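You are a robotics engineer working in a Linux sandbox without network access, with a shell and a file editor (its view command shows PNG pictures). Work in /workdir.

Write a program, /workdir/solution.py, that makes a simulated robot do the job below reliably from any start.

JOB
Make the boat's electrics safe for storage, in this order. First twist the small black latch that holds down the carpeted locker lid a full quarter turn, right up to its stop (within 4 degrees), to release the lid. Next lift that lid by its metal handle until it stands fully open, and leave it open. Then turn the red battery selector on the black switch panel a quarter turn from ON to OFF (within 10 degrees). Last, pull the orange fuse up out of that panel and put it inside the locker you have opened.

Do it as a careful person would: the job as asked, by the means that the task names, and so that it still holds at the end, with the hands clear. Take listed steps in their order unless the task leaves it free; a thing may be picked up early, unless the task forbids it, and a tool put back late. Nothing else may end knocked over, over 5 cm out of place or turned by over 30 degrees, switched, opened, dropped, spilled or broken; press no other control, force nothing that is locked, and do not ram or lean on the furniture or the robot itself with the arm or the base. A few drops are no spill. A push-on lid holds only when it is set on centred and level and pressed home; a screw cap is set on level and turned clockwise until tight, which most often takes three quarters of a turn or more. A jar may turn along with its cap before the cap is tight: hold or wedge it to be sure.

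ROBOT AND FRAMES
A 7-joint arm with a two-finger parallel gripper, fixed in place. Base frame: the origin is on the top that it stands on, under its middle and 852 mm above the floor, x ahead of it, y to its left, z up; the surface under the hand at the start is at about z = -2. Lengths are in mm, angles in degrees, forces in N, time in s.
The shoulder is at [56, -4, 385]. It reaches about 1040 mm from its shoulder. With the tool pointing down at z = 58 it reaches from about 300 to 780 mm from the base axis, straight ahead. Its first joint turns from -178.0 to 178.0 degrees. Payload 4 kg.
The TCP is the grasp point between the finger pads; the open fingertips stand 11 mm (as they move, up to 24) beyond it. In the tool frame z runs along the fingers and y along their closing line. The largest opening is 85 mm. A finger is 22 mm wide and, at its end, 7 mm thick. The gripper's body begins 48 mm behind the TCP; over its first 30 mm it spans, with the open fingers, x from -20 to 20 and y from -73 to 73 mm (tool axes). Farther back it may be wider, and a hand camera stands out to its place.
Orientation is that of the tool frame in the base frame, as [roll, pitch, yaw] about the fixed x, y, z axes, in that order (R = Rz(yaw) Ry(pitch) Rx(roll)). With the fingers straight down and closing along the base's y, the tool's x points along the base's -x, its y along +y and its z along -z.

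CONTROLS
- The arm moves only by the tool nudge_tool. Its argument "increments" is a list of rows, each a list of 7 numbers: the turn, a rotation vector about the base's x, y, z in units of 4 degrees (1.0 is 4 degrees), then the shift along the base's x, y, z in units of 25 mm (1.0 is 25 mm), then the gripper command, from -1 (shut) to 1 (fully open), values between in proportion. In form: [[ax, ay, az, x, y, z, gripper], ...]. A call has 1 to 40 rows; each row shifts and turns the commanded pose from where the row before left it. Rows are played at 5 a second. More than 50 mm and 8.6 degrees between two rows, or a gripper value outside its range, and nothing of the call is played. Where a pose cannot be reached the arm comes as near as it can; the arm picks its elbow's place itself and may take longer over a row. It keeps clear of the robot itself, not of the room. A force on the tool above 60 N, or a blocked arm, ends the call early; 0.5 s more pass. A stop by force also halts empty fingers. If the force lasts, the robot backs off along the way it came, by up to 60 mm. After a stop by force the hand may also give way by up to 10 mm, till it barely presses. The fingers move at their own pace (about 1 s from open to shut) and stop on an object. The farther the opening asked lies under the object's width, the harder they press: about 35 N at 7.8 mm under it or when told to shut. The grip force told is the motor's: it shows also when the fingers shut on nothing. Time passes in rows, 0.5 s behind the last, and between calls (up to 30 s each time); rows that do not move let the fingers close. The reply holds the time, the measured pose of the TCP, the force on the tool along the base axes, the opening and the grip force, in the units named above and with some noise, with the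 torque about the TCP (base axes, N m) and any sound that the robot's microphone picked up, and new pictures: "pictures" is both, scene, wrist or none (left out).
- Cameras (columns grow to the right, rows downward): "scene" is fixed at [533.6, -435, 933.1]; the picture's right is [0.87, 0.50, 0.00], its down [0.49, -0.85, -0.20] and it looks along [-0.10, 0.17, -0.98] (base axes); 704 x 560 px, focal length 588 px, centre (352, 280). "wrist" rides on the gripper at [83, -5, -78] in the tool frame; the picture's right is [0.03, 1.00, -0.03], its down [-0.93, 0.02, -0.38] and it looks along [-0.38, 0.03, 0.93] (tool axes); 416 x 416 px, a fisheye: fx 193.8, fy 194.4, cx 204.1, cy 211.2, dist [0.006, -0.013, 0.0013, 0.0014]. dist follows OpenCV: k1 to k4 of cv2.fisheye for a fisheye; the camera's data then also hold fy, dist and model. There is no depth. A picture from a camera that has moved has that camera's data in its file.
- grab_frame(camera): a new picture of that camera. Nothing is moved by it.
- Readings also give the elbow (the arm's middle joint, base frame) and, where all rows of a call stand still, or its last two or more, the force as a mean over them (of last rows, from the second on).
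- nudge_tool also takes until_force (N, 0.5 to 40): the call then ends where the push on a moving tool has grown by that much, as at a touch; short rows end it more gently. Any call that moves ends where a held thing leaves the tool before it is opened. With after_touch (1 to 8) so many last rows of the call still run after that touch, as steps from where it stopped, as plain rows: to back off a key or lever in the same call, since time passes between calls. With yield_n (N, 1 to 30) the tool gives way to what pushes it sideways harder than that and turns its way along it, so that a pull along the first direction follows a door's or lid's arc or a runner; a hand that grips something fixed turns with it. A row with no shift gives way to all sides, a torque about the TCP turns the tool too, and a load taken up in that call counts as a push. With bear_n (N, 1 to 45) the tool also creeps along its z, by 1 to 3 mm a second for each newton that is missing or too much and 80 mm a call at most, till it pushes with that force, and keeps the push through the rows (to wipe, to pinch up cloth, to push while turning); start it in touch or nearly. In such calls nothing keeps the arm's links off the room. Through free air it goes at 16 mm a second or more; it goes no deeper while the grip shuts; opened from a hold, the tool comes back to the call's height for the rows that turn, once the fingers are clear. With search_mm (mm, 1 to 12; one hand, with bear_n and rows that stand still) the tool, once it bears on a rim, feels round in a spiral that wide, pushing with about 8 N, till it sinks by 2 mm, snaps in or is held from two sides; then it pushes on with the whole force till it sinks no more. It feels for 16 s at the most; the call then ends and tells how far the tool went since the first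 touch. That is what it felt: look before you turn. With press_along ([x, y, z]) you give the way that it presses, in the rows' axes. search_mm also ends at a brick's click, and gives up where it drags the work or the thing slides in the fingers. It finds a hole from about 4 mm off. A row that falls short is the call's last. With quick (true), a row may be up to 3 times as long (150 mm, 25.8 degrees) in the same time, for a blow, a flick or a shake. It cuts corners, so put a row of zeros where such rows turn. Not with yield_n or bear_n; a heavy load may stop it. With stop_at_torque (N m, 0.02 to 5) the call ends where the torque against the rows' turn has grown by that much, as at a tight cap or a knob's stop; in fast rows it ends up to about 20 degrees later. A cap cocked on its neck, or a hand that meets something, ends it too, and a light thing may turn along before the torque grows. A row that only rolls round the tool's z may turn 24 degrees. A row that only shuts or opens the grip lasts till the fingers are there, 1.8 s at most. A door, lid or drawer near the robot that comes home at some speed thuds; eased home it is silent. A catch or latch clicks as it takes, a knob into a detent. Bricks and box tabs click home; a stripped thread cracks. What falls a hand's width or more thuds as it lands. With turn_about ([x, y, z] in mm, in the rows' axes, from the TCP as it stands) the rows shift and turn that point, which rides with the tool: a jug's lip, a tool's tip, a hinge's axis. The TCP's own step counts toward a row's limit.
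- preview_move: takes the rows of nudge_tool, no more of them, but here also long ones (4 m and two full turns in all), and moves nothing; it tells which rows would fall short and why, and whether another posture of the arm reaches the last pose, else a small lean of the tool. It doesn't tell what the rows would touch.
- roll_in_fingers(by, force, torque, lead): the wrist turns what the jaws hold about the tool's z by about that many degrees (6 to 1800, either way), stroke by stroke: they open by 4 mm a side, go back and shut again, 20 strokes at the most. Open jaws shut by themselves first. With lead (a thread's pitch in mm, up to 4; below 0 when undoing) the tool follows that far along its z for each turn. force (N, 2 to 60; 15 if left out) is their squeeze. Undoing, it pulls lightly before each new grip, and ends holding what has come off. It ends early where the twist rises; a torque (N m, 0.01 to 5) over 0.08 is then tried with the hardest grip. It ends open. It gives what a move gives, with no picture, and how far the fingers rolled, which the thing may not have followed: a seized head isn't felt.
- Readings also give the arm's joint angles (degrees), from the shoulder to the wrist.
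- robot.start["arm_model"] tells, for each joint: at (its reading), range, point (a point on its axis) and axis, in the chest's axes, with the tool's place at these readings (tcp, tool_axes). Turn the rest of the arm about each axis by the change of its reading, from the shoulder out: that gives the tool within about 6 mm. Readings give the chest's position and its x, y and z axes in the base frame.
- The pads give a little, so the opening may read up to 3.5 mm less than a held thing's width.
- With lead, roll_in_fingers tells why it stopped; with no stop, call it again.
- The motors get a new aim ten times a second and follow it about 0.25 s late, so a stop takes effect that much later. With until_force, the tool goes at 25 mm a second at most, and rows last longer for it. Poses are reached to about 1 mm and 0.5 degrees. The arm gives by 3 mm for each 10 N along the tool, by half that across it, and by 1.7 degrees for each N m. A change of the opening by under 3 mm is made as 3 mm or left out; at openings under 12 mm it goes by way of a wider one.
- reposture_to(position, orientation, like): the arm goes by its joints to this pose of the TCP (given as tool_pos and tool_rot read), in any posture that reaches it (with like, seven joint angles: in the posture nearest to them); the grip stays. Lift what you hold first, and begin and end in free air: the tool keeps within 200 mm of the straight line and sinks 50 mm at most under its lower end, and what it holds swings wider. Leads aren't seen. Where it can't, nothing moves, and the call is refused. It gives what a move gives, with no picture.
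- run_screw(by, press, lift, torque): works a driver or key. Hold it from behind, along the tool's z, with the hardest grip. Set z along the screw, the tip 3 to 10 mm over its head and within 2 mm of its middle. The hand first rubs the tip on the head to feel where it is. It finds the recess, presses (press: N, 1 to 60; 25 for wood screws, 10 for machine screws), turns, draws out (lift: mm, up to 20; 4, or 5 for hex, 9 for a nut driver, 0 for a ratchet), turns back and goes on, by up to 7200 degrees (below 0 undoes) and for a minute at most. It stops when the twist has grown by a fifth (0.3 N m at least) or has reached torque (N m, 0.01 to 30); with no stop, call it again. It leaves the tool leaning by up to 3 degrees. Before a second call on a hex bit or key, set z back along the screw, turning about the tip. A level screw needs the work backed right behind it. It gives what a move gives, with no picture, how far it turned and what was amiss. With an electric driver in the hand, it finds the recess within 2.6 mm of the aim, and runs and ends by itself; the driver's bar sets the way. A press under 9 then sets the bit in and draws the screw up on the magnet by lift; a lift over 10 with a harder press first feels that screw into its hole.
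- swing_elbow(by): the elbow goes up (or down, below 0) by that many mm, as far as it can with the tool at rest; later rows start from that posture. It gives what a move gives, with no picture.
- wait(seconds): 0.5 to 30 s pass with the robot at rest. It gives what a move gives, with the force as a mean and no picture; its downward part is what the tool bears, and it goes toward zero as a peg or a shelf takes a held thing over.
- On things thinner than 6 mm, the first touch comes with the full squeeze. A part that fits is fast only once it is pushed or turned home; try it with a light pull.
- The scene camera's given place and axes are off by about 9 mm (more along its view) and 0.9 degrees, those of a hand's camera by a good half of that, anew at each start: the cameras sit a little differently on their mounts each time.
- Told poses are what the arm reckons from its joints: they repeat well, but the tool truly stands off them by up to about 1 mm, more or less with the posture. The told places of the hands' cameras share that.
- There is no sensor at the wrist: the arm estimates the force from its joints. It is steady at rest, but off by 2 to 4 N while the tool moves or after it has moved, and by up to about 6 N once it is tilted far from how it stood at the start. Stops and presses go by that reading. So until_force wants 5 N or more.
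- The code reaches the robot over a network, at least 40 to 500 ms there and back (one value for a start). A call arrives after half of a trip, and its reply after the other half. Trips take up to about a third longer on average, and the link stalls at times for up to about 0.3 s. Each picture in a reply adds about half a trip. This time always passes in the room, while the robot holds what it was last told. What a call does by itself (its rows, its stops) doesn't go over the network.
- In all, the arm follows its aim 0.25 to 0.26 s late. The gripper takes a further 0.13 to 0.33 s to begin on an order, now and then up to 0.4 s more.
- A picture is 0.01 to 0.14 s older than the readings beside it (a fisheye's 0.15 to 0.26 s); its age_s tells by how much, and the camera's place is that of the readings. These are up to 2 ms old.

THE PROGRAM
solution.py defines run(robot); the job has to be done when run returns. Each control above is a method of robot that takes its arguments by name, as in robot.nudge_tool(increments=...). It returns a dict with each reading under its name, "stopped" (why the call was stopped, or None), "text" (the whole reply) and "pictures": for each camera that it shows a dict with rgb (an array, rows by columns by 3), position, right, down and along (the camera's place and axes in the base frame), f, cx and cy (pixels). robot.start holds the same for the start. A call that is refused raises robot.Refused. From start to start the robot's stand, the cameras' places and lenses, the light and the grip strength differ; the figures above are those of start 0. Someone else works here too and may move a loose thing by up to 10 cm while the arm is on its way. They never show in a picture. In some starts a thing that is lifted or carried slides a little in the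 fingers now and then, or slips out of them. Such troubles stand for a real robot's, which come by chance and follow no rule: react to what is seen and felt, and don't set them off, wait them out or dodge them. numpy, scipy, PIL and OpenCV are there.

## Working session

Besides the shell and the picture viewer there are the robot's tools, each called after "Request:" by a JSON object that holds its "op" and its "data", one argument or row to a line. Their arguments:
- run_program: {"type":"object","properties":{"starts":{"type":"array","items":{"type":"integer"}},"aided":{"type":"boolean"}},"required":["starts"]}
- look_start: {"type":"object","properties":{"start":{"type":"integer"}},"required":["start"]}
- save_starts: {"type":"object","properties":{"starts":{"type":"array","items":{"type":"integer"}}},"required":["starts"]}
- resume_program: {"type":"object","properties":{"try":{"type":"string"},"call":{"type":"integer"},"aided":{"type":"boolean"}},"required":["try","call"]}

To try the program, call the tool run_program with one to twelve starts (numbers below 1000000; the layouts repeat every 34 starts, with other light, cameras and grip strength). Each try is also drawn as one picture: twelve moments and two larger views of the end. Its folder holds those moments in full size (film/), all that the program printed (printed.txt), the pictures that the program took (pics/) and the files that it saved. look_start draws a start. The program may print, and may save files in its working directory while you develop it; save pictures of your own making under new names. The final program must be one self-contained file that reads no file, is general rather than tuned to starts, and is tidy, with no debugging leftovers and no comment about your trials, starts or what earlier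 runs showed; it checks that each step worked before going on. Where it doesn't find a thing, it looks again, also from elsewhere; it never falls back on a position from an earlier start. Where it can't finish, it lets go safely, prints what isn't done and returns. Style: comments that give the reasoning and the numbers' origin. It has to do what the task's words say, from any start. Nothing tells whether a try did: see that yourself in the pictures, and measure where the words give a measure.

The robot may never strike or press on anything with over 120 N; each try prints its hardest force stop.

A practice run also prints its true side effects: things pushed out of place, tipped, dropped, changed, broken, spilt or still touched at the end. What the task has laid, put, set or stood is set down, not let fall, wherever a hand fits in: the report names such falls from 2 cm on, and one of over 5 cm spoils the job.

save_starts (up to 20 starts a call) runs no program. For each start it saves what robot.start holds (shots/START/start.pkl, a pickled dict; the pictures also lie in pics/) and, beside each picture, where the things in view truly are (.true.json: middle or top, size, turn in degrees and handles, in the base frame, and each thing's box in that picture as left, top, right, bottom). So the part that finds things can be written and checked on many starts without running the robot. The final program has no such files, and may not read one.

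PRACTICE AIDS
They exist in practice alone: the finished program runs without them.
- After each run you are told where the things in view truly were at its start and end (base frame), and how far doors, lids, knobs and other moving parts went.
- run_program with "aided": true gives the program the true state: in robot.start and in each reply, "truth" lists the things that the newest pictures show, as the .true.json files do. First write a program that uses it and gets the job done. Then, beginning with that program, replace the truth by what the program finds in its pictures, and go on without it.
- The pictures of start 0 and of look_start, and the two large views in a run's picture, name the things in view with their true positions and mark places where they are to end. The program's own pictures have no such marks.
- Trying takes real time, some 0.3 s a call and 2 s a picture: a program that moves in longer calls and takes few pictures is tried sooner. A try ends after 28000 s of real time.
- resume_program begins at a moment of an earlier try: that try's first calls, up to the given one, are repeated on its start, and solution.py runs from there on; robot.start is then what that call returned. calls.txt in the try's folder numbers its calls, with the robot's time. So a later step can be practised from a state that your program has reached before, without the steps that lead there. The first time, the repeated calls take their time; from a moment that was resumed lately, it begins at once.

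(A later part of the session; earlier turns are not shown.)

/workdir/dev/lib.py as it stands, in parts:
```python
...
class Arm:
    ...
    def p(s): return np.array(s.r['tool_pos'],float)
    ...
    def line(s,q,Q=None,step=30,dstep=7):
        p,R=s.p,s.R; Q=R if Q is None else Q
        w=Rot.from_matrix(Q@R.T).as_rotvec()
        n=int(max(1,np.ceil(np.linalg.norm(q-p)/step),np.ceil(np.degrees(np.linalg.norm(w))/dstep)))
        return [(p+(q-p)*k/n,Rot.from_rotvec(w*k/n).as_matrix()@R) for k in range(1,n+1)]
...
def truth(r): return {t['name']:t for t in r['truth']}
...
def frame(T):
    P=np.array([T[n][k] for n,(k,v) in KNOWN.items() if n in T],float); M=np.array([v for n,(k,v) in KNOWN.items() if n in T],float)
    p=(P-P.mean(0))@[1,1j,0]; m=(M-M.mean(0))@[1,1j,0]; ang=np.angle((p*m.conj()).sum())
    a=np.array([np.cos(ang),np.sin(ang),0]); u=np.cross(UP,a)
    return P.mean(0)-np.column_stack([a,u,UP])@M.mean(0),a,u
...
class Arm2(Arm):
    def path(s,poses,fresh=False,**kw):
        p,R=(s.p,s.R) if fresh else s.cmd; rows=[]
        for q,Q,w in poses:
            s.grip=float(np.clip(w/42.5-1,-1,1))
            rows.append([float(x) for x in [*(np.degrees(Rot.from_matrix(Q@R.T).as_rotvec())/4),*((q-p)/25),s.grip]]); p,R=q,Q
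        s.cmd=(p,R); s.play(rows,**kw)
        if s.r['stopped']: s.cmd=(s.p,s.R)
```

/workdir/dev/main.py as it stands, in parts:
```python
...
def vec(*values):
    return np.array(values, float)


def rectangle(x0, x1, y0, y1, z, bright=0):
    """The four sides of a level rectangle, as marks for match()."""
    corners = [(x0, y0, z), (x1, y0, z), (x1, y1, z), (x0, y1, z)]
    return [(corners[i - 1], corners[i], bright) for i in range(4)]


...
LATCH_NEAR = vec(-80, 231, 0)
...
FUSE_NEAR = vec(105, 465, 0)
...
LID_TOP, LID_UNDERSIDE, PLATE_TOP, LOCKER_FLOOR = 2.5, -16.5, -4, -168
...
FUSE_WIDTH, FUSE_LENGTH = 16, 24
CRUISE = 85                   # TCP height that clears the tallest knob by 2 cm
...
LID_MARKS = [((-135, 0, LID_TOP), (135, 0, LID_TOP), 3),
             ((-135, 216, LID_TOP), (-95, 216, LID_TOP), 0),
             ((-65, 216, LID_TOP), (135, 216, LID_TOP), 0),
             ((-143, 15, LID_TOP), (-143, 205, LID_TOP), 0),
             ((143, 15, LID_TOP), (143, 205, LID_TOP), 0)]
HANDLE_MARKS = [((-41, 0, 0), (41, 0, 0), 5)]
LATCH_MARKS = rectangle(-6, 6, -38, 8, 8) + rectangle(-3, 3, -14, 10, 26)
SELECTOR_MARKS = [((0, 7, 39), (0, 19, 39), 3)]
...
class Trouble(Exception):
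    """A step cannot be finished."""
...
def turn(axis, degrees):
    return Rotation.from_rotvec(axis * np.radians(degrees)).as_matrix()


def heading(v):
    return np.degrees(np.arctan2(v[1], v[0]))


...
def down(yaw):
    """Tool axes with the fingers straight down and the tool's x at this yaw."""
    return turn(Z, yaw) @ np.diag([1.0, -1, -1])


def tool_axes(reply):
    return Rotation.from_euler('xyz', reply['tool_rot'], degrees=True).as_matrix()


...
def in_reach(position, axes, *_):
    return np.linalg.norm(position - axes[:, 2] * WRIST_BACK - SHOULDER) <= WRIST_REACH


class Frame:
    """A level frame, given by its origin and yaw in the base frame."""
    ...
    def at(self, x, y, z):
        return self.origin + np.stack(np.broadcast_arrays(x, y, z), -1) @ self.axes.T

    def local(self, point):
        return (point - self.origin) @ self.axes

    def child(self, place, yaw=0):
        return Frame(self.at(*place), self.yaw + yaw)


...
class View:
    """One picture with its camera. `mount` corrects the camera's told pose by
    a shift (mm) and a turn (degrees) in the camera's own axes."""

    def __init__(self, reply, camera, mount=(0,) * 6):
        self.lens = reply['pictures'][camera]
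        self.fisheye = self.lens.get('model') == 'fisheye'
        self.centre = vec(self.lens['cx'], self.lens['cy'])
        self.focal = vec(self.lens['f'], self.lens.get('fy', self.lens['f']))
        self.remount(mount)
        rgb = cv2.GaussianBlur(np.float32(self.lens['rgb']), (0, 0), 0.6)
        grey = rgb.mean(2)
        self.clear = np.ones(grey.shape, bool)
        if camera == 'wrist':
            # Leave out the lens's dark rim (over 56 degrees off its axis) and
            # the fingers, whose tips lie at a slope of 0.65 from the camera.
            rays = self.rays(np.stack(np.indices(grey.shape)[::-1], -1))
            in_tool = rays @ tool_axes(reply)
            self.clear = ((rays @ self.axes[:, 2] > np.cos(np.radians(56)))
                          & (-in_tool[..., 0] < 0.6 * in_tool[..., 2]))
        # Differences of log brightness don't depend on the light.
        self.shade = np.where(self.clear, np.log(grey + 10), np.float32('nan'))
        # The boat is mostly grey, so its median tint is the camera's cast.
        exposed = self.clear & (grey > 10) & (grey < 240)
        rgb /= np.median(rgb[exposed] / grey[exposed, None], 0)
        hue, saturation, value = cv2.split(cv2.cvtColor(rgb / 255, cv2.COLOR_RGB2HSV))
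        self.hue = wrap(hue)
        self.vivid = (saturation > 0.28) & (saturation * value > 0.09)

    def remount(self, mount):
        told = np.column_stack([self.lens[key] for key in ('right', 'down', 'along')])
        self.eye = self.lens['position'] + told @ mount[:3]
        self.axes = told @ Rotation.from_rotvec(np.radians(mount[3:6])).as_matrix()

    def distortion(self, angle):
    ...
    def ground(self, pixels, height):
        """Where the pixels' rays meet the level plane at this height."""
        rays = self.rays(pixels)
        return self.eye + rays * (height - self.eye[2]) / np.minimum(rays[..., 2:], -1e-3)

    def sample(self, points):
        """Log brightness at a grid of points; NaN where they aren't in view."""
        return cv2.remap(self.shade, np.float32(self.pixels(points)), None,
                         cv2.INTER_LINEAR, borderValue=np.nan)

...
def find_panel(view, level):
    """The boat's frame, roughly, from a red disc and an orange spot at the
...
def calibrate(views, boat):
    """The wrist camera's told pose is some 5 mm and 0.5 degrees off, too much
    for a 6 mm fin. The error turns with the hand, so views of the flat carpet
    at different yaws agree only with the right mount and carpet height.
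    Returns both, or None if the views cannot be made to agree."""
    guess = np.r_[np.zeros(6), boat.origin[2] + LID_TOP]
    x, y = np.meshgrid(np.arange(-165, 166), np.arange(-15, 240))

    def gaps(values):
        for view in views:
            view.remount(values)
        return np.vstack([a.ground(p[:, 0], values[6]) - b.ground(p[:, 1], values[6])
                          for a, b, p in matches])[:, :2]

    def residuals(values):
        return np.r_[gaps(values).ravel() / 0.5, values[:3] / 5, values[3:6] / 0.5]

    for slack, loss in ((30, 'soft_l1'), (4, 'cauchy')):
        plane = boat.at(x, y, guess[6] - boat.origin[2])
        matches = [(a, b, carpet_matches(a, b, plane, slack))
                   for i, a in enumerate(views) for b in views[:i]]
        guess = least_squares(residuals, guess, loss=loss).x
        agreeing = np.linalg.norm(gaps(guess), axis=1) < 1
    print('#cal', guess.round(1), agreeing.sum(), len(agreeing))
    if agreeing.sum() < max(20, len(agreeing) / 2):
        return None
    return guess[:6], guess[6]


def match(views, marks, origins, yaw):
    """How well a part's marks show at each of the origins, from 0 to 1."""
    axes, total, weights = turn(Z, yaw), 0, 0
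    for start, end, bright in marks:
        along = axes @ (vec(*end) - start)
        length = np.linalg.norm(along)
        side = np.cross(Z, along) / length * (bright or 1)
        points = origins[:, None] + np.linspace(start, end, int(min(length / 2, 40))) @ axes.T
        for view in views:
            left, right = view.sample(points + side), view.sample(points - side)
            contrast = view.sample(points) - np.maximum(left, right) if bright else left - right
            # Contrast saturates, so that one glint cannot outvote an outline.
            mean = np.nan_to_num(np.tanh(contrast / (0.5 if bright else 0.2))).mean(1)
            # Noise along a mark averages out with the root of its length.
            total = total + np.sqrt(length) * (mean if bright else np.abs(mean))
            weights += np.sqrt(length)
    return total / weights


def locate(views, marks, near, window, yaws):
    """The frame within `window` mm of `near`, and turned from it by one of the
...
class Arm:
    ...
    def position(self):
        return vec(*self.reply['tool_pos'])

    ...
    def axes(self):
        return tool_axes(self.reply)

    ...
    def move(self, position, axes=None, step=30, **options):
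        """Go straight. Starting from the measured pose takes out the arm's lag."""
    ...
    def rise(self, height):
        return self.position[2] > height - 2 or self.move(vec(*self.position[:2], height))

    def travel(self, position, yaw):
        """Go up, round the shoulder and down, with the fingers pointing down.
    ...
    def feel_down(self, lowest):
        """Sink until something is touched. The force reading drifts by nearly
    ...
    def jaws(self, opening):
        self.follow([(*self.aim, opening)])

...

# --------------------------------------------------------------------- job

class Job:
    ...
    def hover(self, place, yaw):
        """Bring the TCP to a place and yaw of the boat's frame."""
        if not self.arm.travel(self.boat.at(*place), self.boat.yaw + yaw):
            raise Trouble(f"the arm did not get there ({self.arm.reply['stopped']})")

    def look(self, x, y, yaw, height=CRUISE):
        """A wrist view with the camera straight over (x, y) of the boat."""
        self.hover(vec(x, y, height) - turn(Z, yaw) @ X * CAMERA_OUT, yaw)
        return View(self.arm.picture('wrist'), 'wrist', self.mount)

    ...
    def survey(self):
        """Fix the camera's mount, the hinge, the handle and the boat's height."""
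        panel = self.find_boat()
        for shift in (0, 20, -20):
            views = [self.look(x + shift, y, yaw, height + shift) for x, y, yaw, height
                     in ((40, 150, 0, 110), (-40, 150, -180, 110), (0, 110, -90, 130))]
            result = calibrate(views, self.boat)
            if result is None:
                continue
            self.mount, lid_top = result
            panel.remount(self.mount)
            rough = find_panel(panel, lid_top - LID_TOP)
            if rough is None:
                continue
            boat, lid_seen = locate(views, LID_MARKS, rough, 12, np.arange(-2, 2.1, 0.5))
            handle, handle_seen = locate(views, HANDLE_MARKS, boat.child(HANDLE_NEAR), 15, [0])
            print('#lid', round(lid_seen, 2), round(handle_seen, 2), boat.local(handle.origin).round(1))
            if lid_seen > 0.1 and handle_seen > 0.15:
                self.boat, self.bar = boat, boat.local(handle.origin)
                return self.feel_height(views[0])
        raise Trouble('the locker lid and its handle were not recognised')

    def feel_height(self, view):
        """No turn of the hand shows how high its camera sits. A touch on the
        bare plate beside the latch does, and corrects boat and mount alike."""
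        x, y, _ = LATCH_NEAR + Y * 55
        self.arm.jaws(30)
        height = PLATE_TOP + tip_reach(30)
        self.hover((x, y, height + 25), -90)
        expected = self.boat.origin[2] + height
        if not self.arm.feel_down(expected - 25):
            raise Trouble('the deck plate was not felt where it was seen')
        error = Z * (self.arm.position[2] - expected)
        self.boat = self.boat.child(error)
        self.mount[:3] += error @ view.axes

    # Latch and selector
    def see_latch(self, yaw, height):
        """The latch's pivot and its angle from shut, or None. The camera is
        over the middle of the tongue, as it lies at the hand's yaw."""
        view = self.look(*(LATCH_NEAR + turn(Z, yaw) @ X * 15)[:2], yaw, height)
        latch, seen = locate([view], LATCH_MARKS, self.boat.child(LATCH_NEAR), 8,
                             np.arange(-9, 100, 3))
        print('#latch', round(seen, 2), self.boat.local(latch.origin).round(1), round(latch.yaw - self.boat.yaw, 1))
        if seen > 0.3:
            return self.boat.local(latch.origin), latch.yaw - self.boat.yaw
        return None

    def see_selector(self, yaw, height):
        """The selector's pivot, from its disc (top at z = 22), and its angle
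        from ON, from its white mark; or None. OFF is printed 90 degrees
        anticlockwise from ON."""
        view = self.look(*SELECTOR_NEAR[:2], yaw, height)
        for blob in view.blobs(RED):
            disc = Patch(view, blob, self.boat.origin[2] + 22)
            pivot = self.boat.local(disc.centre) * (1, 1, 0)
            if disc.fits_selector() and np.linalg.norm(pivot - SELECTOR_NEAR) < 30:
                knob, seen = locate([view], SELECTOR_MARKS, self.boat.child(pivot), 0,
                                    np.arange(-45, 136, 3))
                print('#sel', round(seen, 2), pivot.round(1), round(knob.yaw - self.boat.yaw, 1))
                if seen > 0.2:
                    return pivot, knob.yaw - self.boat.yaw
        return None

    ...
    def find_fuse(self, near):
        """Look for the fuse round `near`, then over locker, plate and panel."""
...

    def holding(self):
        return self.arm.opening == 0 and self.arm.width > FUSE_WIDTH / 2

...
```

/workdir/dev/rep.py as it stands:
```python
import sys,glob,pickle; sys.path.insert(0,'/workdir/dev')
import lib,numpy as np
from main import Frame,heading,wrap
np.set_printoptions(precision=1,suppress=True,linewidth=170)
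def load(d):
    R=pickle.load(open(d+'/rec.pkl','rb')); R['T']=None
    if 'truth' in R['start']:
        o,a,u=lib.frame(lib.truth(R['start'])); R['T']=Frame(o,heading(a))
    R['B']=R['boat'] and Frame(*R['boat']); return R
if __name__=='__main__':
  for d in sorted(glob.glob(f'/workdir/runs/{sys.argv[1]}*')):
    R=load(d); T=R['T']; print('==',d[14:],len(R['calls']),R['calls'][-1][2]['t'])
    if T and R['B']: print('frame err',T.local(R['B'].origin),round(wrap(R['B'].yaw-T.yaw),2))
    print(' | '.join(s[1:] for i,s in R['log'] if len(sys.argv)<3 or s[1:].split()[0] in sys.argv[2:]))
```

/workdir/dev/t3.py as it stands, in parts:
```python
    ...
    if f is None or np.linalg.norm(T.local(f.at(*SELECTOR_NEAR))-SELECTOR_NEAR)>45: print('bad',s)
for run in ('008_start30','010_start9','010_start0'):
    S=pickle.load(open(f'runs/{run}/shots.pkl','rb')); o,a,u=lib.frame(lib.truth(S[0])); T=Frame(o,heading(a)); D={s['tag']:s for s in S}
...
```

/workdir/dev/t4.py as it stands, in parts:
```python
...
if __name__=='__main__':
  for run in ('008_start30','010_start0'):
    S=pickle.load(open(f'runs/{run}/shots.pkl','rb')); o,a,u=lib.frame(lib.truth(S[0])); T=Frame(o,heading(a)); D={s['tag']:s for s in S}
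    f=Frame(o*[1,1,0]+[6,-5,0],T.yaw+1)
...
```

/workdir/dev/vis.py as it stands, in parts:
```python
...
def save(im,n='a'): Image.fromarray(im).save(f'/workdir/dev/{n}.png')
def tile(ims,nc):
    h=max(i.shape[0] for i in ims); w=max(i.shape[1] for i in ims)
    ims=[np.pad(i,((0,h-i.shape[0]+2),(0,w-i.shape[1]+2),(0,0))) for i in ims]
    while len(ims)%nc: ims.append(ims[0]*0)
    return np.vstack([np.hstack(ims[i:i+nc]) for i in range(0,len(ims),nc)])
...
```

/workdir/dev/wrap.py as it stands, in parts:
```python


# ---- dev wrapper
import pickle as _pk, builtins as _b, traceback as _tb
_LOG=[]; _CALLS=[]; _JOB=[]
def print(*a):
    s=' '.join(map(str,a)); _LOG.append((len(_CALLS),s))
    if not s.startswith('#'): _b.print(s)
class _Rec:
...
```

Request:
{"op": "run_program", "data": {
  "starts": [1,2,5],
  "aided": true
}}

```text
start 1: the program ran to its end; ended at 39 s after 17 calls; force stops 0; side effects: locker lid was not taken as far as it goes; picture: runs/012_start1/film.png
truly, at the start (base frame, mm): locker latch middle [554.0, 180.0, 6.0], turned to 0.0 degrees (shut 0.0, open 90.0); deck locker lid middle [659.0, 269.0, -12.0], turned to -0.0 degrees (shut 0.0, open 100.0); battery switch middle [454.0, 338.0, 17.0], turned to 90.0 degrees (shut 0.0, open 90.0); orange fuse middle [297.0, 345.0, 21.0], turned -175.0 degrees; stern lamp switch middle [336.0, 354.0, 24.0], turned to -0.0 degrees (shut 0.0, open 36.0); locker lamp switch middle [381.0, 357.0, 24.0], turned to -0.0 degrees (shut 0.0, open 36.0); rivet setter lever middle [78.0, 243.0, 162.0], turned to -0.0 degrees (shut 0.0, open 45.0); mandrel tray middle [71.0, 307.0, 19.0], turned -175.0 degrees
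truly, at the end (base frame, mm): locker latch middle [554.0, 180.0, 6.0], turned to 0.0 degrees (shut 0.0, open 90.0); deck locker lid middle [659.0, 269.0, -12.0], turned to -0.0 degrees (shut 0.0, open 100.0); battery switch middle [454.0, 338.0, 17.0], turned to 90.0 degrees (shut 0.0, open 90.0); orange fuse middle [297.0, 345.0, 21.0], turned -175.0 degrees; locker lamp switch middle [381.0, 357.0, 24.0], turned to -0.0 degrees (shut 0.0, open 36.0); stern lamp switch middle [336.0, 354.0, 24.0], turned to -0.0 degrees (shut 0.0, open 36.0); rivet setter lever middle [78.0, 243.0, 162.0], turned to -0.0 degrees (shut 0.0, open 45.0); mandrel tray middle [71.0, 307.0, 19.0], turned -175.0 degrees
truly, parts that move: locker latch turns from 0 (shut) to 90 (open) degrees: 0 at the start, 0 to 0 on the way, 0 at the end; deck locker lid turns from 0 (shut) to 100 (open) degrees: -0 at the start, -0 to -0 on the way, -0 at the end; battery switch turns from 0 (shut) to 90 (open) degrees: 90 at the start, 90 to 90 on the way, 90 at the end; stern lamp switch turns from 0 (shut) to 36 (open) degrees: -0 at the start, -0 to -0 on the way, -0 at the end; locker lamp switch turns from 0 (shut) to 36 (open) degrees: -0 at the start, -0 to -0 on the way, -0 at the end; rivet setter lever turns from 0 (shut) to 45 (open) degrees: -0 at the start, -0 to -0 on the way, -0 at the end
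Stopped: the deck plate was not felt where it was seen. Not done: find the locker and the panel; turn the latch; open the lid; turn the battery selector off; put the fuse in the locker.

start 2: the program ran to its end; ended at 42 s after 17 calls; force stops 0; side effects: locker lid was not taken as far as it goes; picture: runs/012_start2/film.png
truly, at the start (base frame, mm): locker latch middle [471.0, -349.0, 12.0], turned to 0.0 degrees (shut 0.0, open 90.0); deck locker lid middle [606.0, -375.0, -5.0], turned to -0.0 degrees (shut 0.0, open 100.0); battery switch middle [531.0, -172.0, 23.0], turned to 90.0 degrees (shut 0.0, open 90.0); orange fuse middle [439.0, -45.0, 28.0], turned 133.0 degrees; locker lamp switch middle [501.0, -102.0, 31.0], turned to -0.0 degrees (shut 0.0, open 36.0); stern lamp switch middle [470.0, -70.0, 31.0], turned to -0.0 degrees (shut 0.0, open 36.0); rivet setter lever middle [223.0, 63.0, 169.0], turned to -0.0 degrees (shut 0.0, open 45.0); mandrel tray middle [268.0, 108.0, 25.0], turned 133.0 degrees
truly, at the end (base frame, mm): locker latch middle [471.0, -349.0, 12.0], turned to 0.0 degrees (shut 0.0, open 90.0); deck locker lid middle [606.0, -375.0, -5.0], turned to -0.0 degrees (shut 0.0, open 100.0); battery switch middle [531.0, -172.0, 23.0], turned to 90.0 degrees (shut 0.0, open 90.0); orange fuse middle [439.0, -45.0, 28.0], turned 133.0 degrees; locker lamp switch middle [501.0, -102.0, 31.0], turned to -0.0 degrees (shut 0.0, open 36.0); stern lamp switch middle [470.0, -70.0, 31.0], turned to -0.0 degrees (shut 0.0, open 36.0); rivet setter lever middle [223.0, 63.0, 169.0], turned to -0.0 degrees (shut 0.0, open 45.0); mandrel tray middle [268.0, 108.0, 25.0], turned 133.0 degrees
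truly, parts that move: locker latch turns from 0 (shut) to 90 (open) degrees: 0 at the start, 0 to 0 on the way, 0 at the end; deck locker lid turns from 0 (shut) to 100 (open) degrees: -0 at the start, -0 to -0 on the way, -0 at the end; battery switch turns from 0 (shut) to 90 (open) degrees: 90 at the start, 90 to 90 on the way, 90 at the end; locker lamp switch turns from 0 (shut) to 36 (open) degrees: -0 at the start, -0 to -0 on the way, -0 at the end; stern lamp switch turns from 0 (shut) to 36 (open) degrees: -0 at the start, -0 to -0 on the way, -0 at the end; rivet setter lever turns from 0 (shut) to 45 (open) degrees: -0 at the start, -0 to -0 on the way, -0 at the end
Stopped: the deck plate was not felt where it was seen. Not done: find the locker and the panel; turn the latch; open the lid; turn the battery selector off; put the fuse in the locker.

start 5: the program ran to its end; ended at 165 s after 97 calls; force stops 0; side effects: none; picture: runs/012_start5/film.png
truly, at the start (base frame, mm): locker latch middle [491.0, -270.0, 12.0], turned to 0.0 degrees (shut 0.0, open 90.0); deck locker lid middle [628.0, -279.0, -5.0], turned to -0.0 degrees (shut 0.0, open 100.0); battery switch middle [529.0, -87.0, 24.0], turned to 90.0 degrees (shut 0.0, open 90.0); orange fuse middle [421.0, 28.0, 28.0], turned 140.0 degrees
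truly, at the end (base frame, mm): locker latch middle [490.0, -257.0, 12.0], turned to 90.0 degrees (shut 0.0, open 90.0); deck locker lid middle [723.0, -357.0, 111.0], turned to 100.0 degrees (shut 0.0, open 100.0); battery switch middle [529.0, -87.0, 24.0], turned to -0.0 degrees (shut 0.0, open 90.0); orange fuse middle [595.0, -311.0, -155.0], turned -111.0 degrees; lidded deck locker top [629.0, -280.0, -167.0], turned 140.0 degrees; locker lamp switch middle [490.0, -22.0, 31.0], turned to -0.0 degrees (shut 0.0, open 36.0); stern lamp switch middle [455.0, 7.0, 31.0], turned to -0.0 degrees (shut 0.0, open 36.0)
truly, parts that move: locker latch turns from 0 (shut) to 90 (open) degrees: 0 at the start, 0 to 90 on the way, 90 at the end; deck locker lid turns from 0 (shut) to 100 (open) degrees: -0 at the start, -0 to 100 on the way, 100 at the end; battery switch turns from 0 (shut) to 90 (open) degrees: 90 at the start, -0 to 90 on the way, -0 at the end; rivet setter lever turns from 0 (shut) to 45 (open) degrees: -0 at the start, -0 to -0 on the way, -0 at the end; locker lamp switch turns from 0 (shut) to 36 (open) degrees: -0 at the start, -0 to -0 on the way, -0 at the end; stern lamp switch turns from 0 (shut) to 36 (open) degrees: -0 at the start, -0 to -0 on the way, -0 at the end
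Done: latch released, lid open, battery off, fuse in the locker.
```

```bash
cd /workdir; python dev/rep.py 012; python - <<'E'
import sys; sys.path.insert(0,'dev')
from rep import *
for s in (1,2,5):
    R=load(f'runs/012_start{s}')
    for n,k,r in R['calls'][13:18]: print(s,len(k['increments']),R['T'].local(np.array(r['tool_pos'])),r['contact_force'],r['stopped'])
E
```

```text
== 012_start1 17 38.8
frame err [ 0.4 -0.2 73.8] -0.21
cal [ -5.5  37.1 -62.6  -0.2  -0.5  -0.1  71.3] 279 292 | lid 0.26 0.68 [ 38.8 180.7  32. ] | topped: the deck plate was not felt where it was seen. Not done: find the locker and the panel; turn the latch; open the lid; turn the battery selector off; put the fuse in the locker.
== 012_start2 17 42.2
frame err [ 5.7  0.5 53.6] 0.28
cal [ -4.3  27.6 -47.7   0.3   0.3  -0.1  57.1] 204 220 | lid 0.2 0.61 [ 35.7 180.7  32. ] | topped: the deck plate was not felt where it was seen. Not done: find the locker and the panel; turn the latch; open the lid; turn the battery selector off; put the fuse in the locker.
== 012_start5 97 165.2
frame err [ 3.6 -0.5  0.3] -0.33
cal [ 5.1  6.  -0.1  0.1 -0.3 -0.1  8.9] 181 202 | lid 0.25 0.62 [ 37.3 181.   32. ] | latch 0.63 [-87.5 230.7   0. ] 2.2 | tw 82 82.0 0.0 -0.16 | tw 85 85.2 0.0 -0.17 | tw 88 87.8 0.0 -0.04 | tw 91 90.6 0.0 -0.38 | tw 94 89.9 1.6 -1.33 | latch 0.8 [-84.3 231.8   0. ] 89.3 | hook [ 96.  104.6] | seat 5 100.4 | locker 0.3 [ -5.  110.2 -18. ] | sel 0.32 [ 79.9 308.8   0. ] 0.8 | tw 82 82.1 0.0 0.14 | tw 85 85.0 0.0 0.11 | tw 88 88.0 0.0 0.04 | tw 91 90.6 0.0 -0.68 | tw 94 89.8 1.0 -1.6 | sel 0.77 [ 80.1 309.2   0. ] 89.3 | fuse [ 99.1 465.6  30.7] 20.3 20.7 | fuse [ -48.8  115.  -150.2] 16.1 16.5 | one: latch released, lid open, battery off, fuse in the locker.
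1 1 [  3.9 192.3 135. ] [-1.8, 1.3, -0.9] None
1 4 [-79.1 285.5 135.2] [-0.1, -0.9, -2.3] None
1 1 [-78.5 286.4 117.9] [-1.5, -1.7, -1.4] None
1 25 [-78.4 286.8  67.8] [0.2, 0.2, -0.8] None
2 1 [  0.8 195.8 129.2] [-0.7, 0.5, 1.2] None
2 4 [-76.3 286.7 130.2] [1.1, -0.4, 0.4] None
2 2 [-75.5 285.2  97.2] [-0.7, 2.8, 1.0] None
2 25 [-75.  285.6  47. ] [0.4, 1.0, 0.9] None
5 1 [  3.6 199.2 129. ] [-0.9, 0.6, -0.2] None
5 4 [-74.4 286.4 128.8] [-0.3, 1.6, -0.2] None
5 3 [-75.  285.1  50.1] [-1.4, 0.7, -0.6] None
5 25 [-74.9 285.4  20. ] [-1.0, 0.1, 0.3] stopped in row 17: the force on the tool changed by as much as was asked; the commanded pose now lies on the row's line, as far along as the tool got
5 10 [-74.8 285.2  20. ] [-0.4, 0.2, 0.0] stopped in row 3: the force on the tool changed by as much as was asked; the commanded pose now lies on the row's line, as far along as the tool got
```

```bash
cd /workdir; python - <<'E'
s=open('dev/main.py').read()
def rp(a,b):
    global s
    assert s.count(a)==1,a
    s=s.replace(a,b)
rp("""a shift (mm) and a turn (degrees) in the camera's own axes.""","""a turn (degrees) and a shift (mm), both in the tool's axes.""")
rp("""        self.lens = reply['pictures'][camera]
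""","""        self.lens, self.tool = reply['pictures'][camera], tool_axes(reply)
""")
rp("in_tool = rays @ tool_axes(reply)","in_tool = rays @ self.tool")
rp("""        self.eye = self.lens['position'] + told @ mount[:3]
        self.axes = told @ Rotation.from_rotvec(np.radians(mount[3:6])).as_matrix()
""","""        self.axes = Rotation.from_rotvec(self.tool @ np.radians(mount[:3])).as_matrix() @ told
        self.eye = self.lens['position'] + self.tool @ mount[3:]
""")
rp("guess = np.r_[np.zeros(6), boat.origin[2] + LID_TOP]","guess = np.r_[np.zeros(5), boat.origin[2] + LID_TOP]")
rp("view.remount(values)","view.remount([*values[:5], 0])")
rp("a.ground(p[:, 0], values[6]) - b.ground(p[:, 1], values[6])","a.ground(p[:, 0], values[5]) - b.ground(p[:, 1], values[5])")
rp("values[:3] / 5, values[3:6] / 0.5]","values[:3] / 0.5, values[3:5] / 5]")
rp("guess[6] - boat","guess[5] - boat")
rp("return guess[:6], guess[6]","return np.r_[guess[:5], 0], guess[5]")
rp("return self.feel_height(views[0])","return self.feel_height()")
rp("def feel_height(self, view):","def feel_height(self):")
rp("""        error = Z * (self.arm.position[2] - expected)
        self.boat = self.boat.child(error)
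        self.mount[:3] += error @ view.axes
""","""        error = self.arm.position[2] - expected
        self.boat = self.boat.child(Z * error)
        self.mount[5] = -error
""")
open('dev/main.py','w').write(s)
E
cat > dev/t5.py <<'E'
import sys; sys.path.insert(0,'dev')
from rep import *; from main import *; from t4 import og; import vis
ims=[]
for s in (1,2,5):
    R=load(f'runs/012_start{s}'); T=R['T']; P=[r for n,k,r in R['calls'] if r['pictures']]
    V=[View(r,'wrist') for r in P[1:4]]; m,z=calibrate(V,find_panel(View(P[0],'wrist'),0)); print(T.origin[2]+2.5); T.origin[2]=z-2.5
    f=find_panel(View(P[0],'wrist',m),z-2.5); print('panel',T.local(f.origin),T.local(f.at(*LATCH_NEAR)),f.yaw-T.yaw)
    ims.append(og(V[2],T,(-180,180),(-20,250),2.5,.7,[(i,j) for i in(-143,0,143) for j in (0,100,216)]))
for k in (4,5):
    v=View(P[k],'wrist',m); ims.append(og(v,T,(-110,-30),(185,255),8,.2,[(i,j) for i in(-86,-74) for j in (193,239)] if k==4 else [(i,j) for i in(-88,-42) for j in (225,237)]))
ims.append(og(View(P[7],'wrist',m),T,(50,120),(275,345),39,.2,[(85+i,309+j) for i in(-5,5) for j in (-21,0,21)]))
vis.save(vis.tile(ims,3))
E
python dev/t5.py
```

```text
#cal [ 0.5 -0.2  5.2 -5.9  2.5 -1.8] 261 278
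-2.500000000000001
panel [-36.6   7.3   0. ] [-93.5 245.    0. ] -5.652645769897518
#cal [-0.2  0.5 -0.3 -2.3 -1.1  4.2] 202 217
3.5
panel [1.  2.6 0. ] [-79.4 233.5   0. ] 0.10113708566916557
#cal [ 0.3  0.1  0.  -5.2  4.9  5.6] 181 202
3.5
panel [-3.7  2.4 -0. ] [-80.9 234.3  -0. ] -0.6774212053346318
```

View /workdir/dev/a.png

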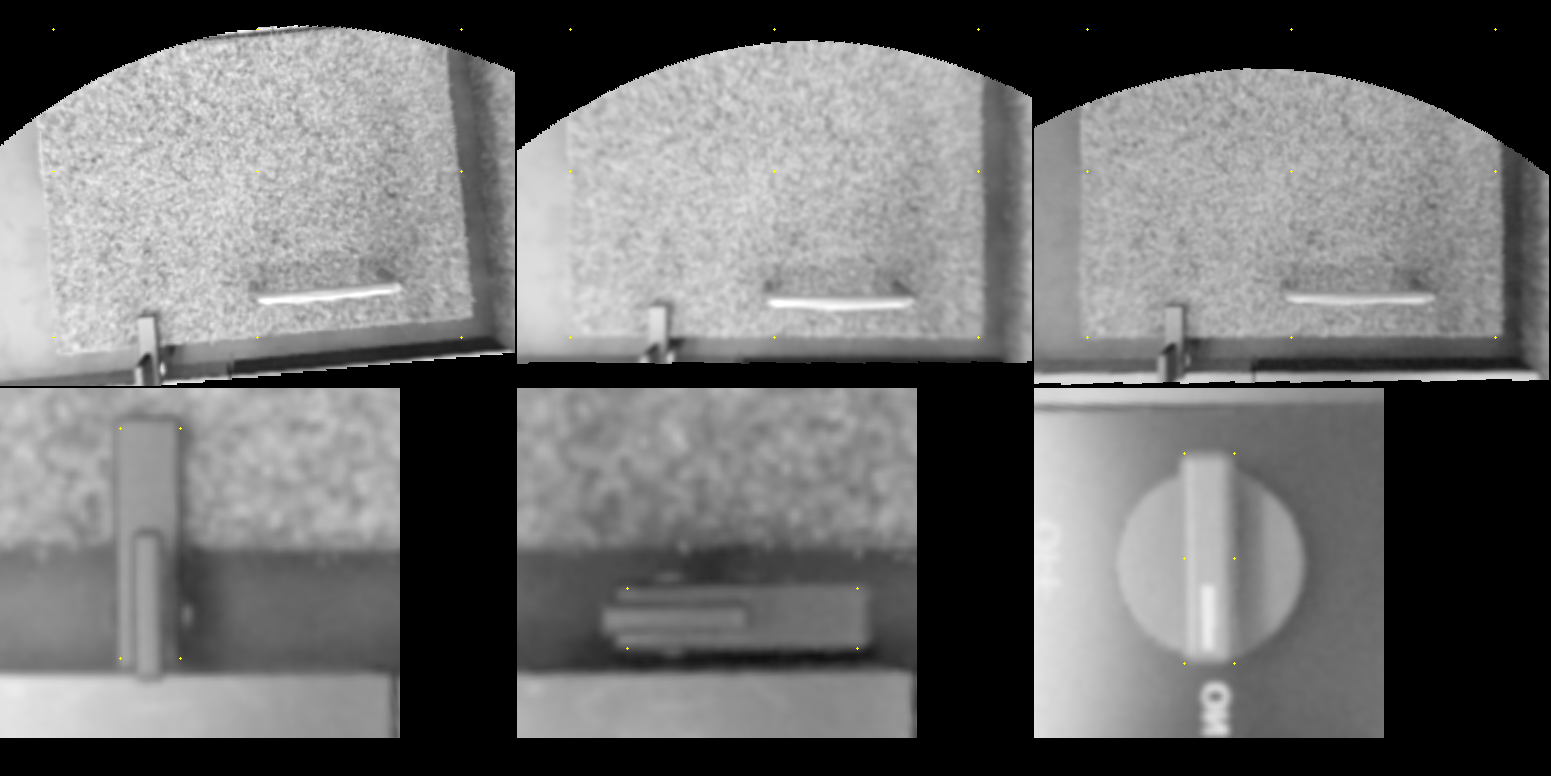

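```bash
cd /workdir; cat > dev/t6.py <<'E'
import sys; sys.path.insert(0,'dev')
from rep import *; from main import *; from t4 import og; import vis,main
from scipy.signal import find_peaks
def edges(v,F,axis,rng,across,z,n=4):
    t=np.arange(*rng,.1); c=np.linspace(*across,15)
    P=F.at(t[:,None],c[None],z) if axis=='x' else F.at(c[None],t[:,None],z)
    g=v.sample(P).mean(1); d=np.nan_to_num(g[20:]-g[:-20]); pk=find_peaks(abs(d),distance=10)[0]; pk=sorted(pk[np.argsort(-abs(d[pk]))[:n]])
    return ' '.join(f'{t[k+10]:.1f}({d[k]:+.1f})' for k in pk)
sets=[]
for run in ('008_start30','010_start9','010_start0'):
    S=pickle.load(open(f'runs/{run}/shots.pkl','rb')); o,a,u=lib.frame(lib.truth(S[0])); T=Frame(o,heading(a))
    sets.append((T,S[2:6]))
R=load('runs/012_start5'); sets.append((R['T'],[r for n,k,r in R['calls'] if r['pictures']][1:6]))
for T,S in sets:
    V=[View(s,'wrist') for s in S]; m,z=calibrate(V,T); T.origin[2]=z-2.5
    for v,an in((V[-2],0),(V[-1],90)):
        F=T.child(LATCH_NEAR,an)
        print(an,'Tx',edges(v,F,'x',(-11,11),(-36,-22),8,2),'| tip',edges(v,F,'y',(-45,-33),(-4,4),8,1),'| Fx',edges(v,F,'x',(-6,6),(-10,8),26,2),'| Fy',edges(v,F,'y',(-20,16),(-1.5,1.5),26,3))
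    print('lid',edges(V[2],T,'x',(-160,-130),(150,200),2.5,1),edges(V[1 if len(V)==4 else 2],T,'x',(130,160),(150,200),2.5,1),edges(V[1],T,'y',(205,230),(-50,50),2.5,1))
E
python dev/t6.py
```

```text
#cal [-0.4 -0.1  0.4  8.4  6.3 -4.4] 99 111
0 Tx 5.3(-0.5) 7.5(+0.4) | tip -38.6(+0.5) | Fx -0.5(-0.2) 1.9(-0.4) | Fy -18.2(-0.8) -15.5(+0.8) 10.3(+0.2)
90 Tx -5.9(+0.6) 6.9(-1.1) | tip -38.5(+0.5) | Fx -1.5(+0.7) 4.8(-0.7) | Fy -18.0(-0.5) -14.6(+0.6) 10.8(+0.3)
lid -147.4(+0.1) 132.1(+0.1) 
#cal [-0.  -0.9 -0.2  5.6 -0.7  5.4] 98 100
0 Tx 5.6(-0.4) 8.0(+0.3) | tip -38.6(+0.5) | Fx -3.7(-0.2) 1.6(-0.4) | Fy -15.4(+0.8) 4.5(-0.0) 10.7(+0.3)
90 Tx -5.7(+0.5) 7.1(-1.1) | tip -38.8(+0.4) | Fx -1.5(+0.6) 1.0(-0.4) | Fy -18.5(-0.2) -14.7(+0.6) 10.8(+0.4)
lid -141.1(-0.1)  
#cal [ 0.3 -0.3 -0.3 -1.2 -2.6 -3.2] 169 174
0 Tx 5.6(-0.7) 8.0(+0.4) | tip -38.2(+0.7) | Fx -4.5(+0.4) 1.6(-0.6) | Fy -17.7(-1.1) -14.9(+1.0) 11.1(+0.3)
90 Tx -5.6(+0.6) 7.4(-1.3) | tip -38.8(+0.5) | Fx -1.3(+0.6) 3.6(+0.4) | Fy -18.2(-0.6) -14.9(+0.7) 10.5(+0.3)
lid -147.1(+0.1) 147.4(-0.4) 
#cal [ 0.3 -0.1 -0.5 -4.9  4.5  7.8] 281 304
0 Tx 5.5(-0.4) 7.9(+0.3) | tip -40.7(-0.3) | Fx 1.6(-0.5) 4.4(-0.3) | Fy -16.5(-0.4) -14.4(+0.3) 10.6(+0.4)
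90 Tx -6.3(+0.4) 6.8(-1.2) | tip -39.3(+0.4) | Fx -1.9(+0.4) 0.8(-0.2) | Fy -16.3(-0.1) -14.2(+0.3) 10.3(-0.6)
lid -146.7(+0.1) 146.6(-0.4) 215.5(-0.3)
```

```bash
cd /workdir; cat > dev/ed.py <<'E'
def edit(*pairs,f='/workdir/dev/main.py'):
    s=open(f).read()
    for a,b in pairs:
        assert s.count(a)==1,(s.count(a),a)
        s=s.replace(a,b)
    open(f,'w').write(s)
def between(a,b,new,f='/workdir/dev/main.py'):
    s=open(f).read(); i=s.index(a); j=s.index(b,i) if b else len(s)
    open(f,'w').write(s[:i]+new+s[j:])
E
python - <<'E'
import sys; sys.path.insert(0,'dev')
from ed import *
edit(("(-143, 15, LID_TOP), (-143, 205","(-147, 15, LID_TOP), (-147, 205"),("((143, 15, LID_TOP), (143, 205","((147, 15, LID_TOP), (147, 205"),
("rectangle(-6, 6, -38, 8, 8) + rectangle(-3, 3, -14, 10, 26)","rectangle(-6.3, 6.3, -39.5, 9, 8) + rectangle(-3, 3, -15, 10.5, 26)"),
("(bright or 1)","(bright or 1.5)"),
("((40, 150, 0, 110), (-40, 150, -180, 110), (0, 110, -90, 130))]","""((60, 130, 0, 110), (-50, 130, 0, 110),
                         (-40, 150, -180, 110), (0, 90, -90, 140))]"""))
between("            left, right = view.sample","            weights +=","""            middle = view.sample(points)
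            steps = np.nan_to_num([middle - view.sample(points + way) for way in (side, -side)])
            # Contrast saturates, so that one glint cannot outvote an outline. An
            # edge may show as a step either way or, where it is bevelled, as a line.
            if bright:
                shows = np.tanh(steps.min(0) / 0.5).mean(1)
            else:
                shows = np.abs(np.tanh(steps / 0.15).mean(2)).mean(0)
            # Noise along a mark averages out with the root of its length.
            total = total + np.sqrt(length) * shows
""")
E
cat > dev/t7.py <<'E'
exec(open('dev/t6.py').read().split('for T,S in sets')[0])
for T,S in sets:
    V=[View(s,'wrist') for s in S]; m,z=calibrate(V,T); T.origin[2]=z-2.5
    def rep(n,r): print(n,T.local(r[0].origin),round(r[0].yaw-T.yaw,2),round(r[1],2),end=' ')
    rep('lid',locate(V[:3],LID_MARKS,T,12,np.arange(-2,2.1,.5)))
    for v in V[-2:]: rep('latch',locate([v],LATCH_MARKS,T.child(LATCH_NEAR),8,np.arange(-9,100,3)))
    rep('none',locate([V[-2]],LATCH_MARKS,T.child(LATCH_NEAR+[50,0,0]),8,np.arange(-9,100,3)))
    print()
E
python dev/t7.py
```

```text
#cal [-0.4 -0.1  0.4  8.4  6.3 -4.4] 99 111
lid [ 0.3 -0.   0. ] 0.25 0.2 latch [-80.2 231.    0. ] 1.5 0.54 latch [-80.5 232.5   0. ] 88.5 0.74 none [-29. 232.   0.] 94.5 0.57 
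#cal [-0.  -0.9 -0.2  5.6 -0.7  5.4] 98 100
lid [1.  0.2 0. ] 0.5 0.15 latch [-81.8 231.    0. ] 2.25 0.59 latch [-80.2 231.8   0. ] 89.25 0.67 none [-28. 231.   0.] 96.0 0.54 
#cal [ 0.3 -0.3 -0.3 -1.2 -2.6 -3.2] 169 174
lid [1.2 0.5 0. ] 0.25 0.24 latch [-80.8 231.5   0. ] 0.75 0.65 latch [-80.5 232.8   0. ] 89.25 0.68 none [-25.5 232.3   0. ] 90.75 0.54 
#cal [ 0.3 -0.1 -0.5 -4.9  4.5  7.8] 281 304
lid [ 1.  -0.5  0. ] 0.25 0.28 latch [-81.  231.3   0. ] 0.75 0.6 latch [-81.  231.3   0. ] 90.0 0.72 none [-25.  238.1   0. ] 87.75 0.46 
```

```bash
cd /workdir; python - <<'E'
import sys; sys.path.insert(0,'dev')
from ed import *
edit(("""        # Differences of log brightness don't depend on the light.
        self.shade = np.where(self.clear, np.log(grey + 10), np.float32('nan'))
""","""        # Differences of log brightness don't depend on the light. Red is left
        # out, so that the selector's white mark stands out.
        self.shade = np.where(self.clear, np.log(rgb[..., 1:].mean(2) + 10), np.float32('nan'))
"""),("steps.min(0) / 0.5","steps.min(0) / 0.3"),
("""# --------------------------------------------------------------------- job
""","""# ------------------------------------------------------ room for the hand

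FUSE_OPENING = 38             # leaves 7 mm a side even along the fuse
# The hand at that opening: (x from, x to, half span in y, height over the TCP)
# of its fingers, knuckles, body, wrist and camera.
HAND = [(-11, 11, 32, -23), (-20, 20, 52, 15), (-20, 20, 70, 45),
        (-48, 48, 48, 78), (50, 115, 30, 62)]
# The boat: (x from, x to, y from, y to, top); later entries lie over earlier ones.
RELIEF = [(-999, 999, -999, 999, -18),            # deck
          (-132, 132, 18, 202, LOCKER_FLOOR),
          (-999, 999, 246, 999, PLATE_TOP),
          (168, 999, -999, 999, 5),               # side deck
          (20, 150, 272, 490, 12),                # switch panel
          (61, 109, 285, 333, 42),                # selector, with 3 mm to spare
          (92, 122, 371, 436, 40),                # lamp switches, likewise
          (-94, -38, 221, 241, 29),               # turned latch, likewise
          (-150, 150, -60, 18, 220),              # raised lid
          (-30, 200, 545, 999, 230)]              # rivet setter behind the panel


def hand_fits(place, yaw):
    \"\"\"Whether there is room for the hand, pointing down, at a place of the boat.\"\"\"
    for x0, x1, half, height in HAND:
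        grid = np.meshgrid(np.linspace(x0, x1, 15), np.linspace(-half, half, 15))
        x, y, z = Frame(place, yaw).at(*grid, height).T
        tops = np.zeros_like(z)
        for left, right, far, near, top in RELIEF:
            tops[(left < x) & (x < right) & (far < y) & (y < near)] = top
        if (z < tops).any():
            return False
    return True


# --------------------------------------------------------------------- job
"""),
("""        view = self.look(*(LATCH_NEAR + turn(Z, yaw) @ X * 15)[:2], yaw, height)
        latch, seen = locate([view], LATCH""","""        views = [self.look(*(LATCH_NEAR + turn(Z, yaw) @ X * 15)[:2], yaw, height - 15)
                 for yaw in (0, -90)]
        latch, seen = locate(views, LATCH"""),
("if seen > 0.3:\n                    if felt","if seen > 0.2:\n                    if felt"))
between("    def holding(self):",None,'''    def plan_grasp(self, fuse):
        """A place and yaw at which the hand can take the fuse, or None."""
        # Seen from above, its middle appears 7 mm under its top, standing or
        # lying. With the TCP 13 mm over that, the pads cover 18 mm of it.
        place = self.boat.local(fuse.centre) + Z * 13
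        if fuse.length > 1.25 * fuse.width:       # lying: by its side, else by its ends
            along = (fuse.yaw - self.boat.yaw) % 180 - 180
            yaws = along + vec(0, 180, 90, -90)
        else:
            yaws = sorted(range(-270, 90, 15), key=lambda yaw: abs(yaw + 90))
        for yaw in yaws:
            # Tips that only get down to its middle still hold it.
            if hand_fits(place + Z * 10, yaw) and in_reach(self.boat.at(*place), down(0)):
                return place, yaw
        return None

    def holding(self):
        if self.arm.opening > 0:
            return False
        self.arm.jaws(0)          # lets emptied fingers finish closing
        return self.arm.width > FUSE_WIDTH / 2

    def pick_fuse(self, place, yaw):
        """Take the fuse and draw it straight up. True if it came along."""
        arm = self.arm
        arm.jaws(FUSE_OPENING)
        self.hover(place + Z * 35, yaw)
        if not arm.move(self.boat.at(*place), step=3, until_force=8):
            arm.move(arm.position + Z * 3)        # the tips come forward as they shut
        arm.jaws(0)
        arm.move(arm.position + Z * 30, step=3)   # slowly: its socket holds it tightly
        arm.rise(self.boat.origin[2] + CRUISE)
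        return self.holding()

    def put_fuse(self):
        """Set the held fuse on the locker's floor. False if it is lost on the way."""
        arm, boat = self.arm, self.boat
        # 45 mm off the middle, hand and camera together are centred in the locker.
        x, y, _ = self.locker - X * 45
        # The way leads off the panel first, so that nothing passes over the switches.
        for place in ((x, boat.local(arm.position)[1], CRUISE), (x, y, LOCKER_FLOOR + 55)):
            arrived = arm.travel(boat.at(*place), boat.yaw)
            if not self.holding():
                return False
            if not arrived:
                raise Trouble('the way into the locker is blocked')
        return self.set_down()

    def set_down(self):
        """Lower what is held until it stands, and only then open. True if so."""
        arm = self.arm
        if not (arm.feel_down(self.boat.origin[2] + LOCKER_FLOOR) and self.holding()):
            return False
        arm.jaws(FUSE_OPENING)
        arm.move(arm.position + Z * 30, step=8)
        return True

    def stow_fuse(self):
        """Look, pick and put until the fuse is seen where it was set down. One
        that has slipped from the fingers is sought and taken up again."""
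        near, put = FUSE_NEAR, False
        for _ in range(8):
            fuse = self.find_fuse(near)
            x, y, z = self.boat.local(fuse.centre) - self.locker
            inside = abs(x) < 140 and abs(y) < 100 and z < -50
            grasp = self.plan_grasp(fuse)
            if inside and (put or grasp is None):
                if not put:
                    print('The fuse slipped and fell into the locker, where the hand does not fit.')
                return
            if grasp is None:
                raise Trouble('the fuse lies where the hand cannot take it')
            put = self.pick_fuse(*grasp) and self.put_fuse()
            near = self.boat.local(self.arm.position)
            print('#put', put, near.round())
        raise Trouble('the fuse keeps slipping from the fingers')

    def let_go(self):
        """Leave nothing in the hand, and the hand clear of the boat."""
        if self.boat is not None:
            if self.holding():
                self.set_down()
            self.arm.rise(self.boat.origin[2] + CRUISE)


def run(robot):
    job = Job(robot)
    steps = [('find the locker and the panel', job.survey),
             ('turn the latch', job.release_latch),
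             ('open the lid', job.open_lid),
             ('turn the battery selector off', job.switch_off),
             ('put the fuse in the locker', job.stow_fuse)]
    for i, (_, step) in enumerate(steps):
        try:
            step()
        except (Trouble, robot.Refused) as reason:
            print(f"Stopped: {reason}. Not done: {'; '.join(name for name, _ in steps[i:])}.")
            job.let_go()
            return
    print('Done: latch released, lid open, battery off, fuse in the locker.')
''')
E
cat dev/main.py dev/wrap.py > solution.py; python -c "
import sys; sys.path.insert(0,'dev')
from main import *
print([y for y in range(-270,90,15) if hand_fits(vec(105,465,54),y)],[y for y in range(-270,90,15) if hand_fits(vec(-45,110,-135),y)])"
```

```text
[-120, -105, -90, -75, -60, -45] [-30, -15, 0, 15, 30]
```

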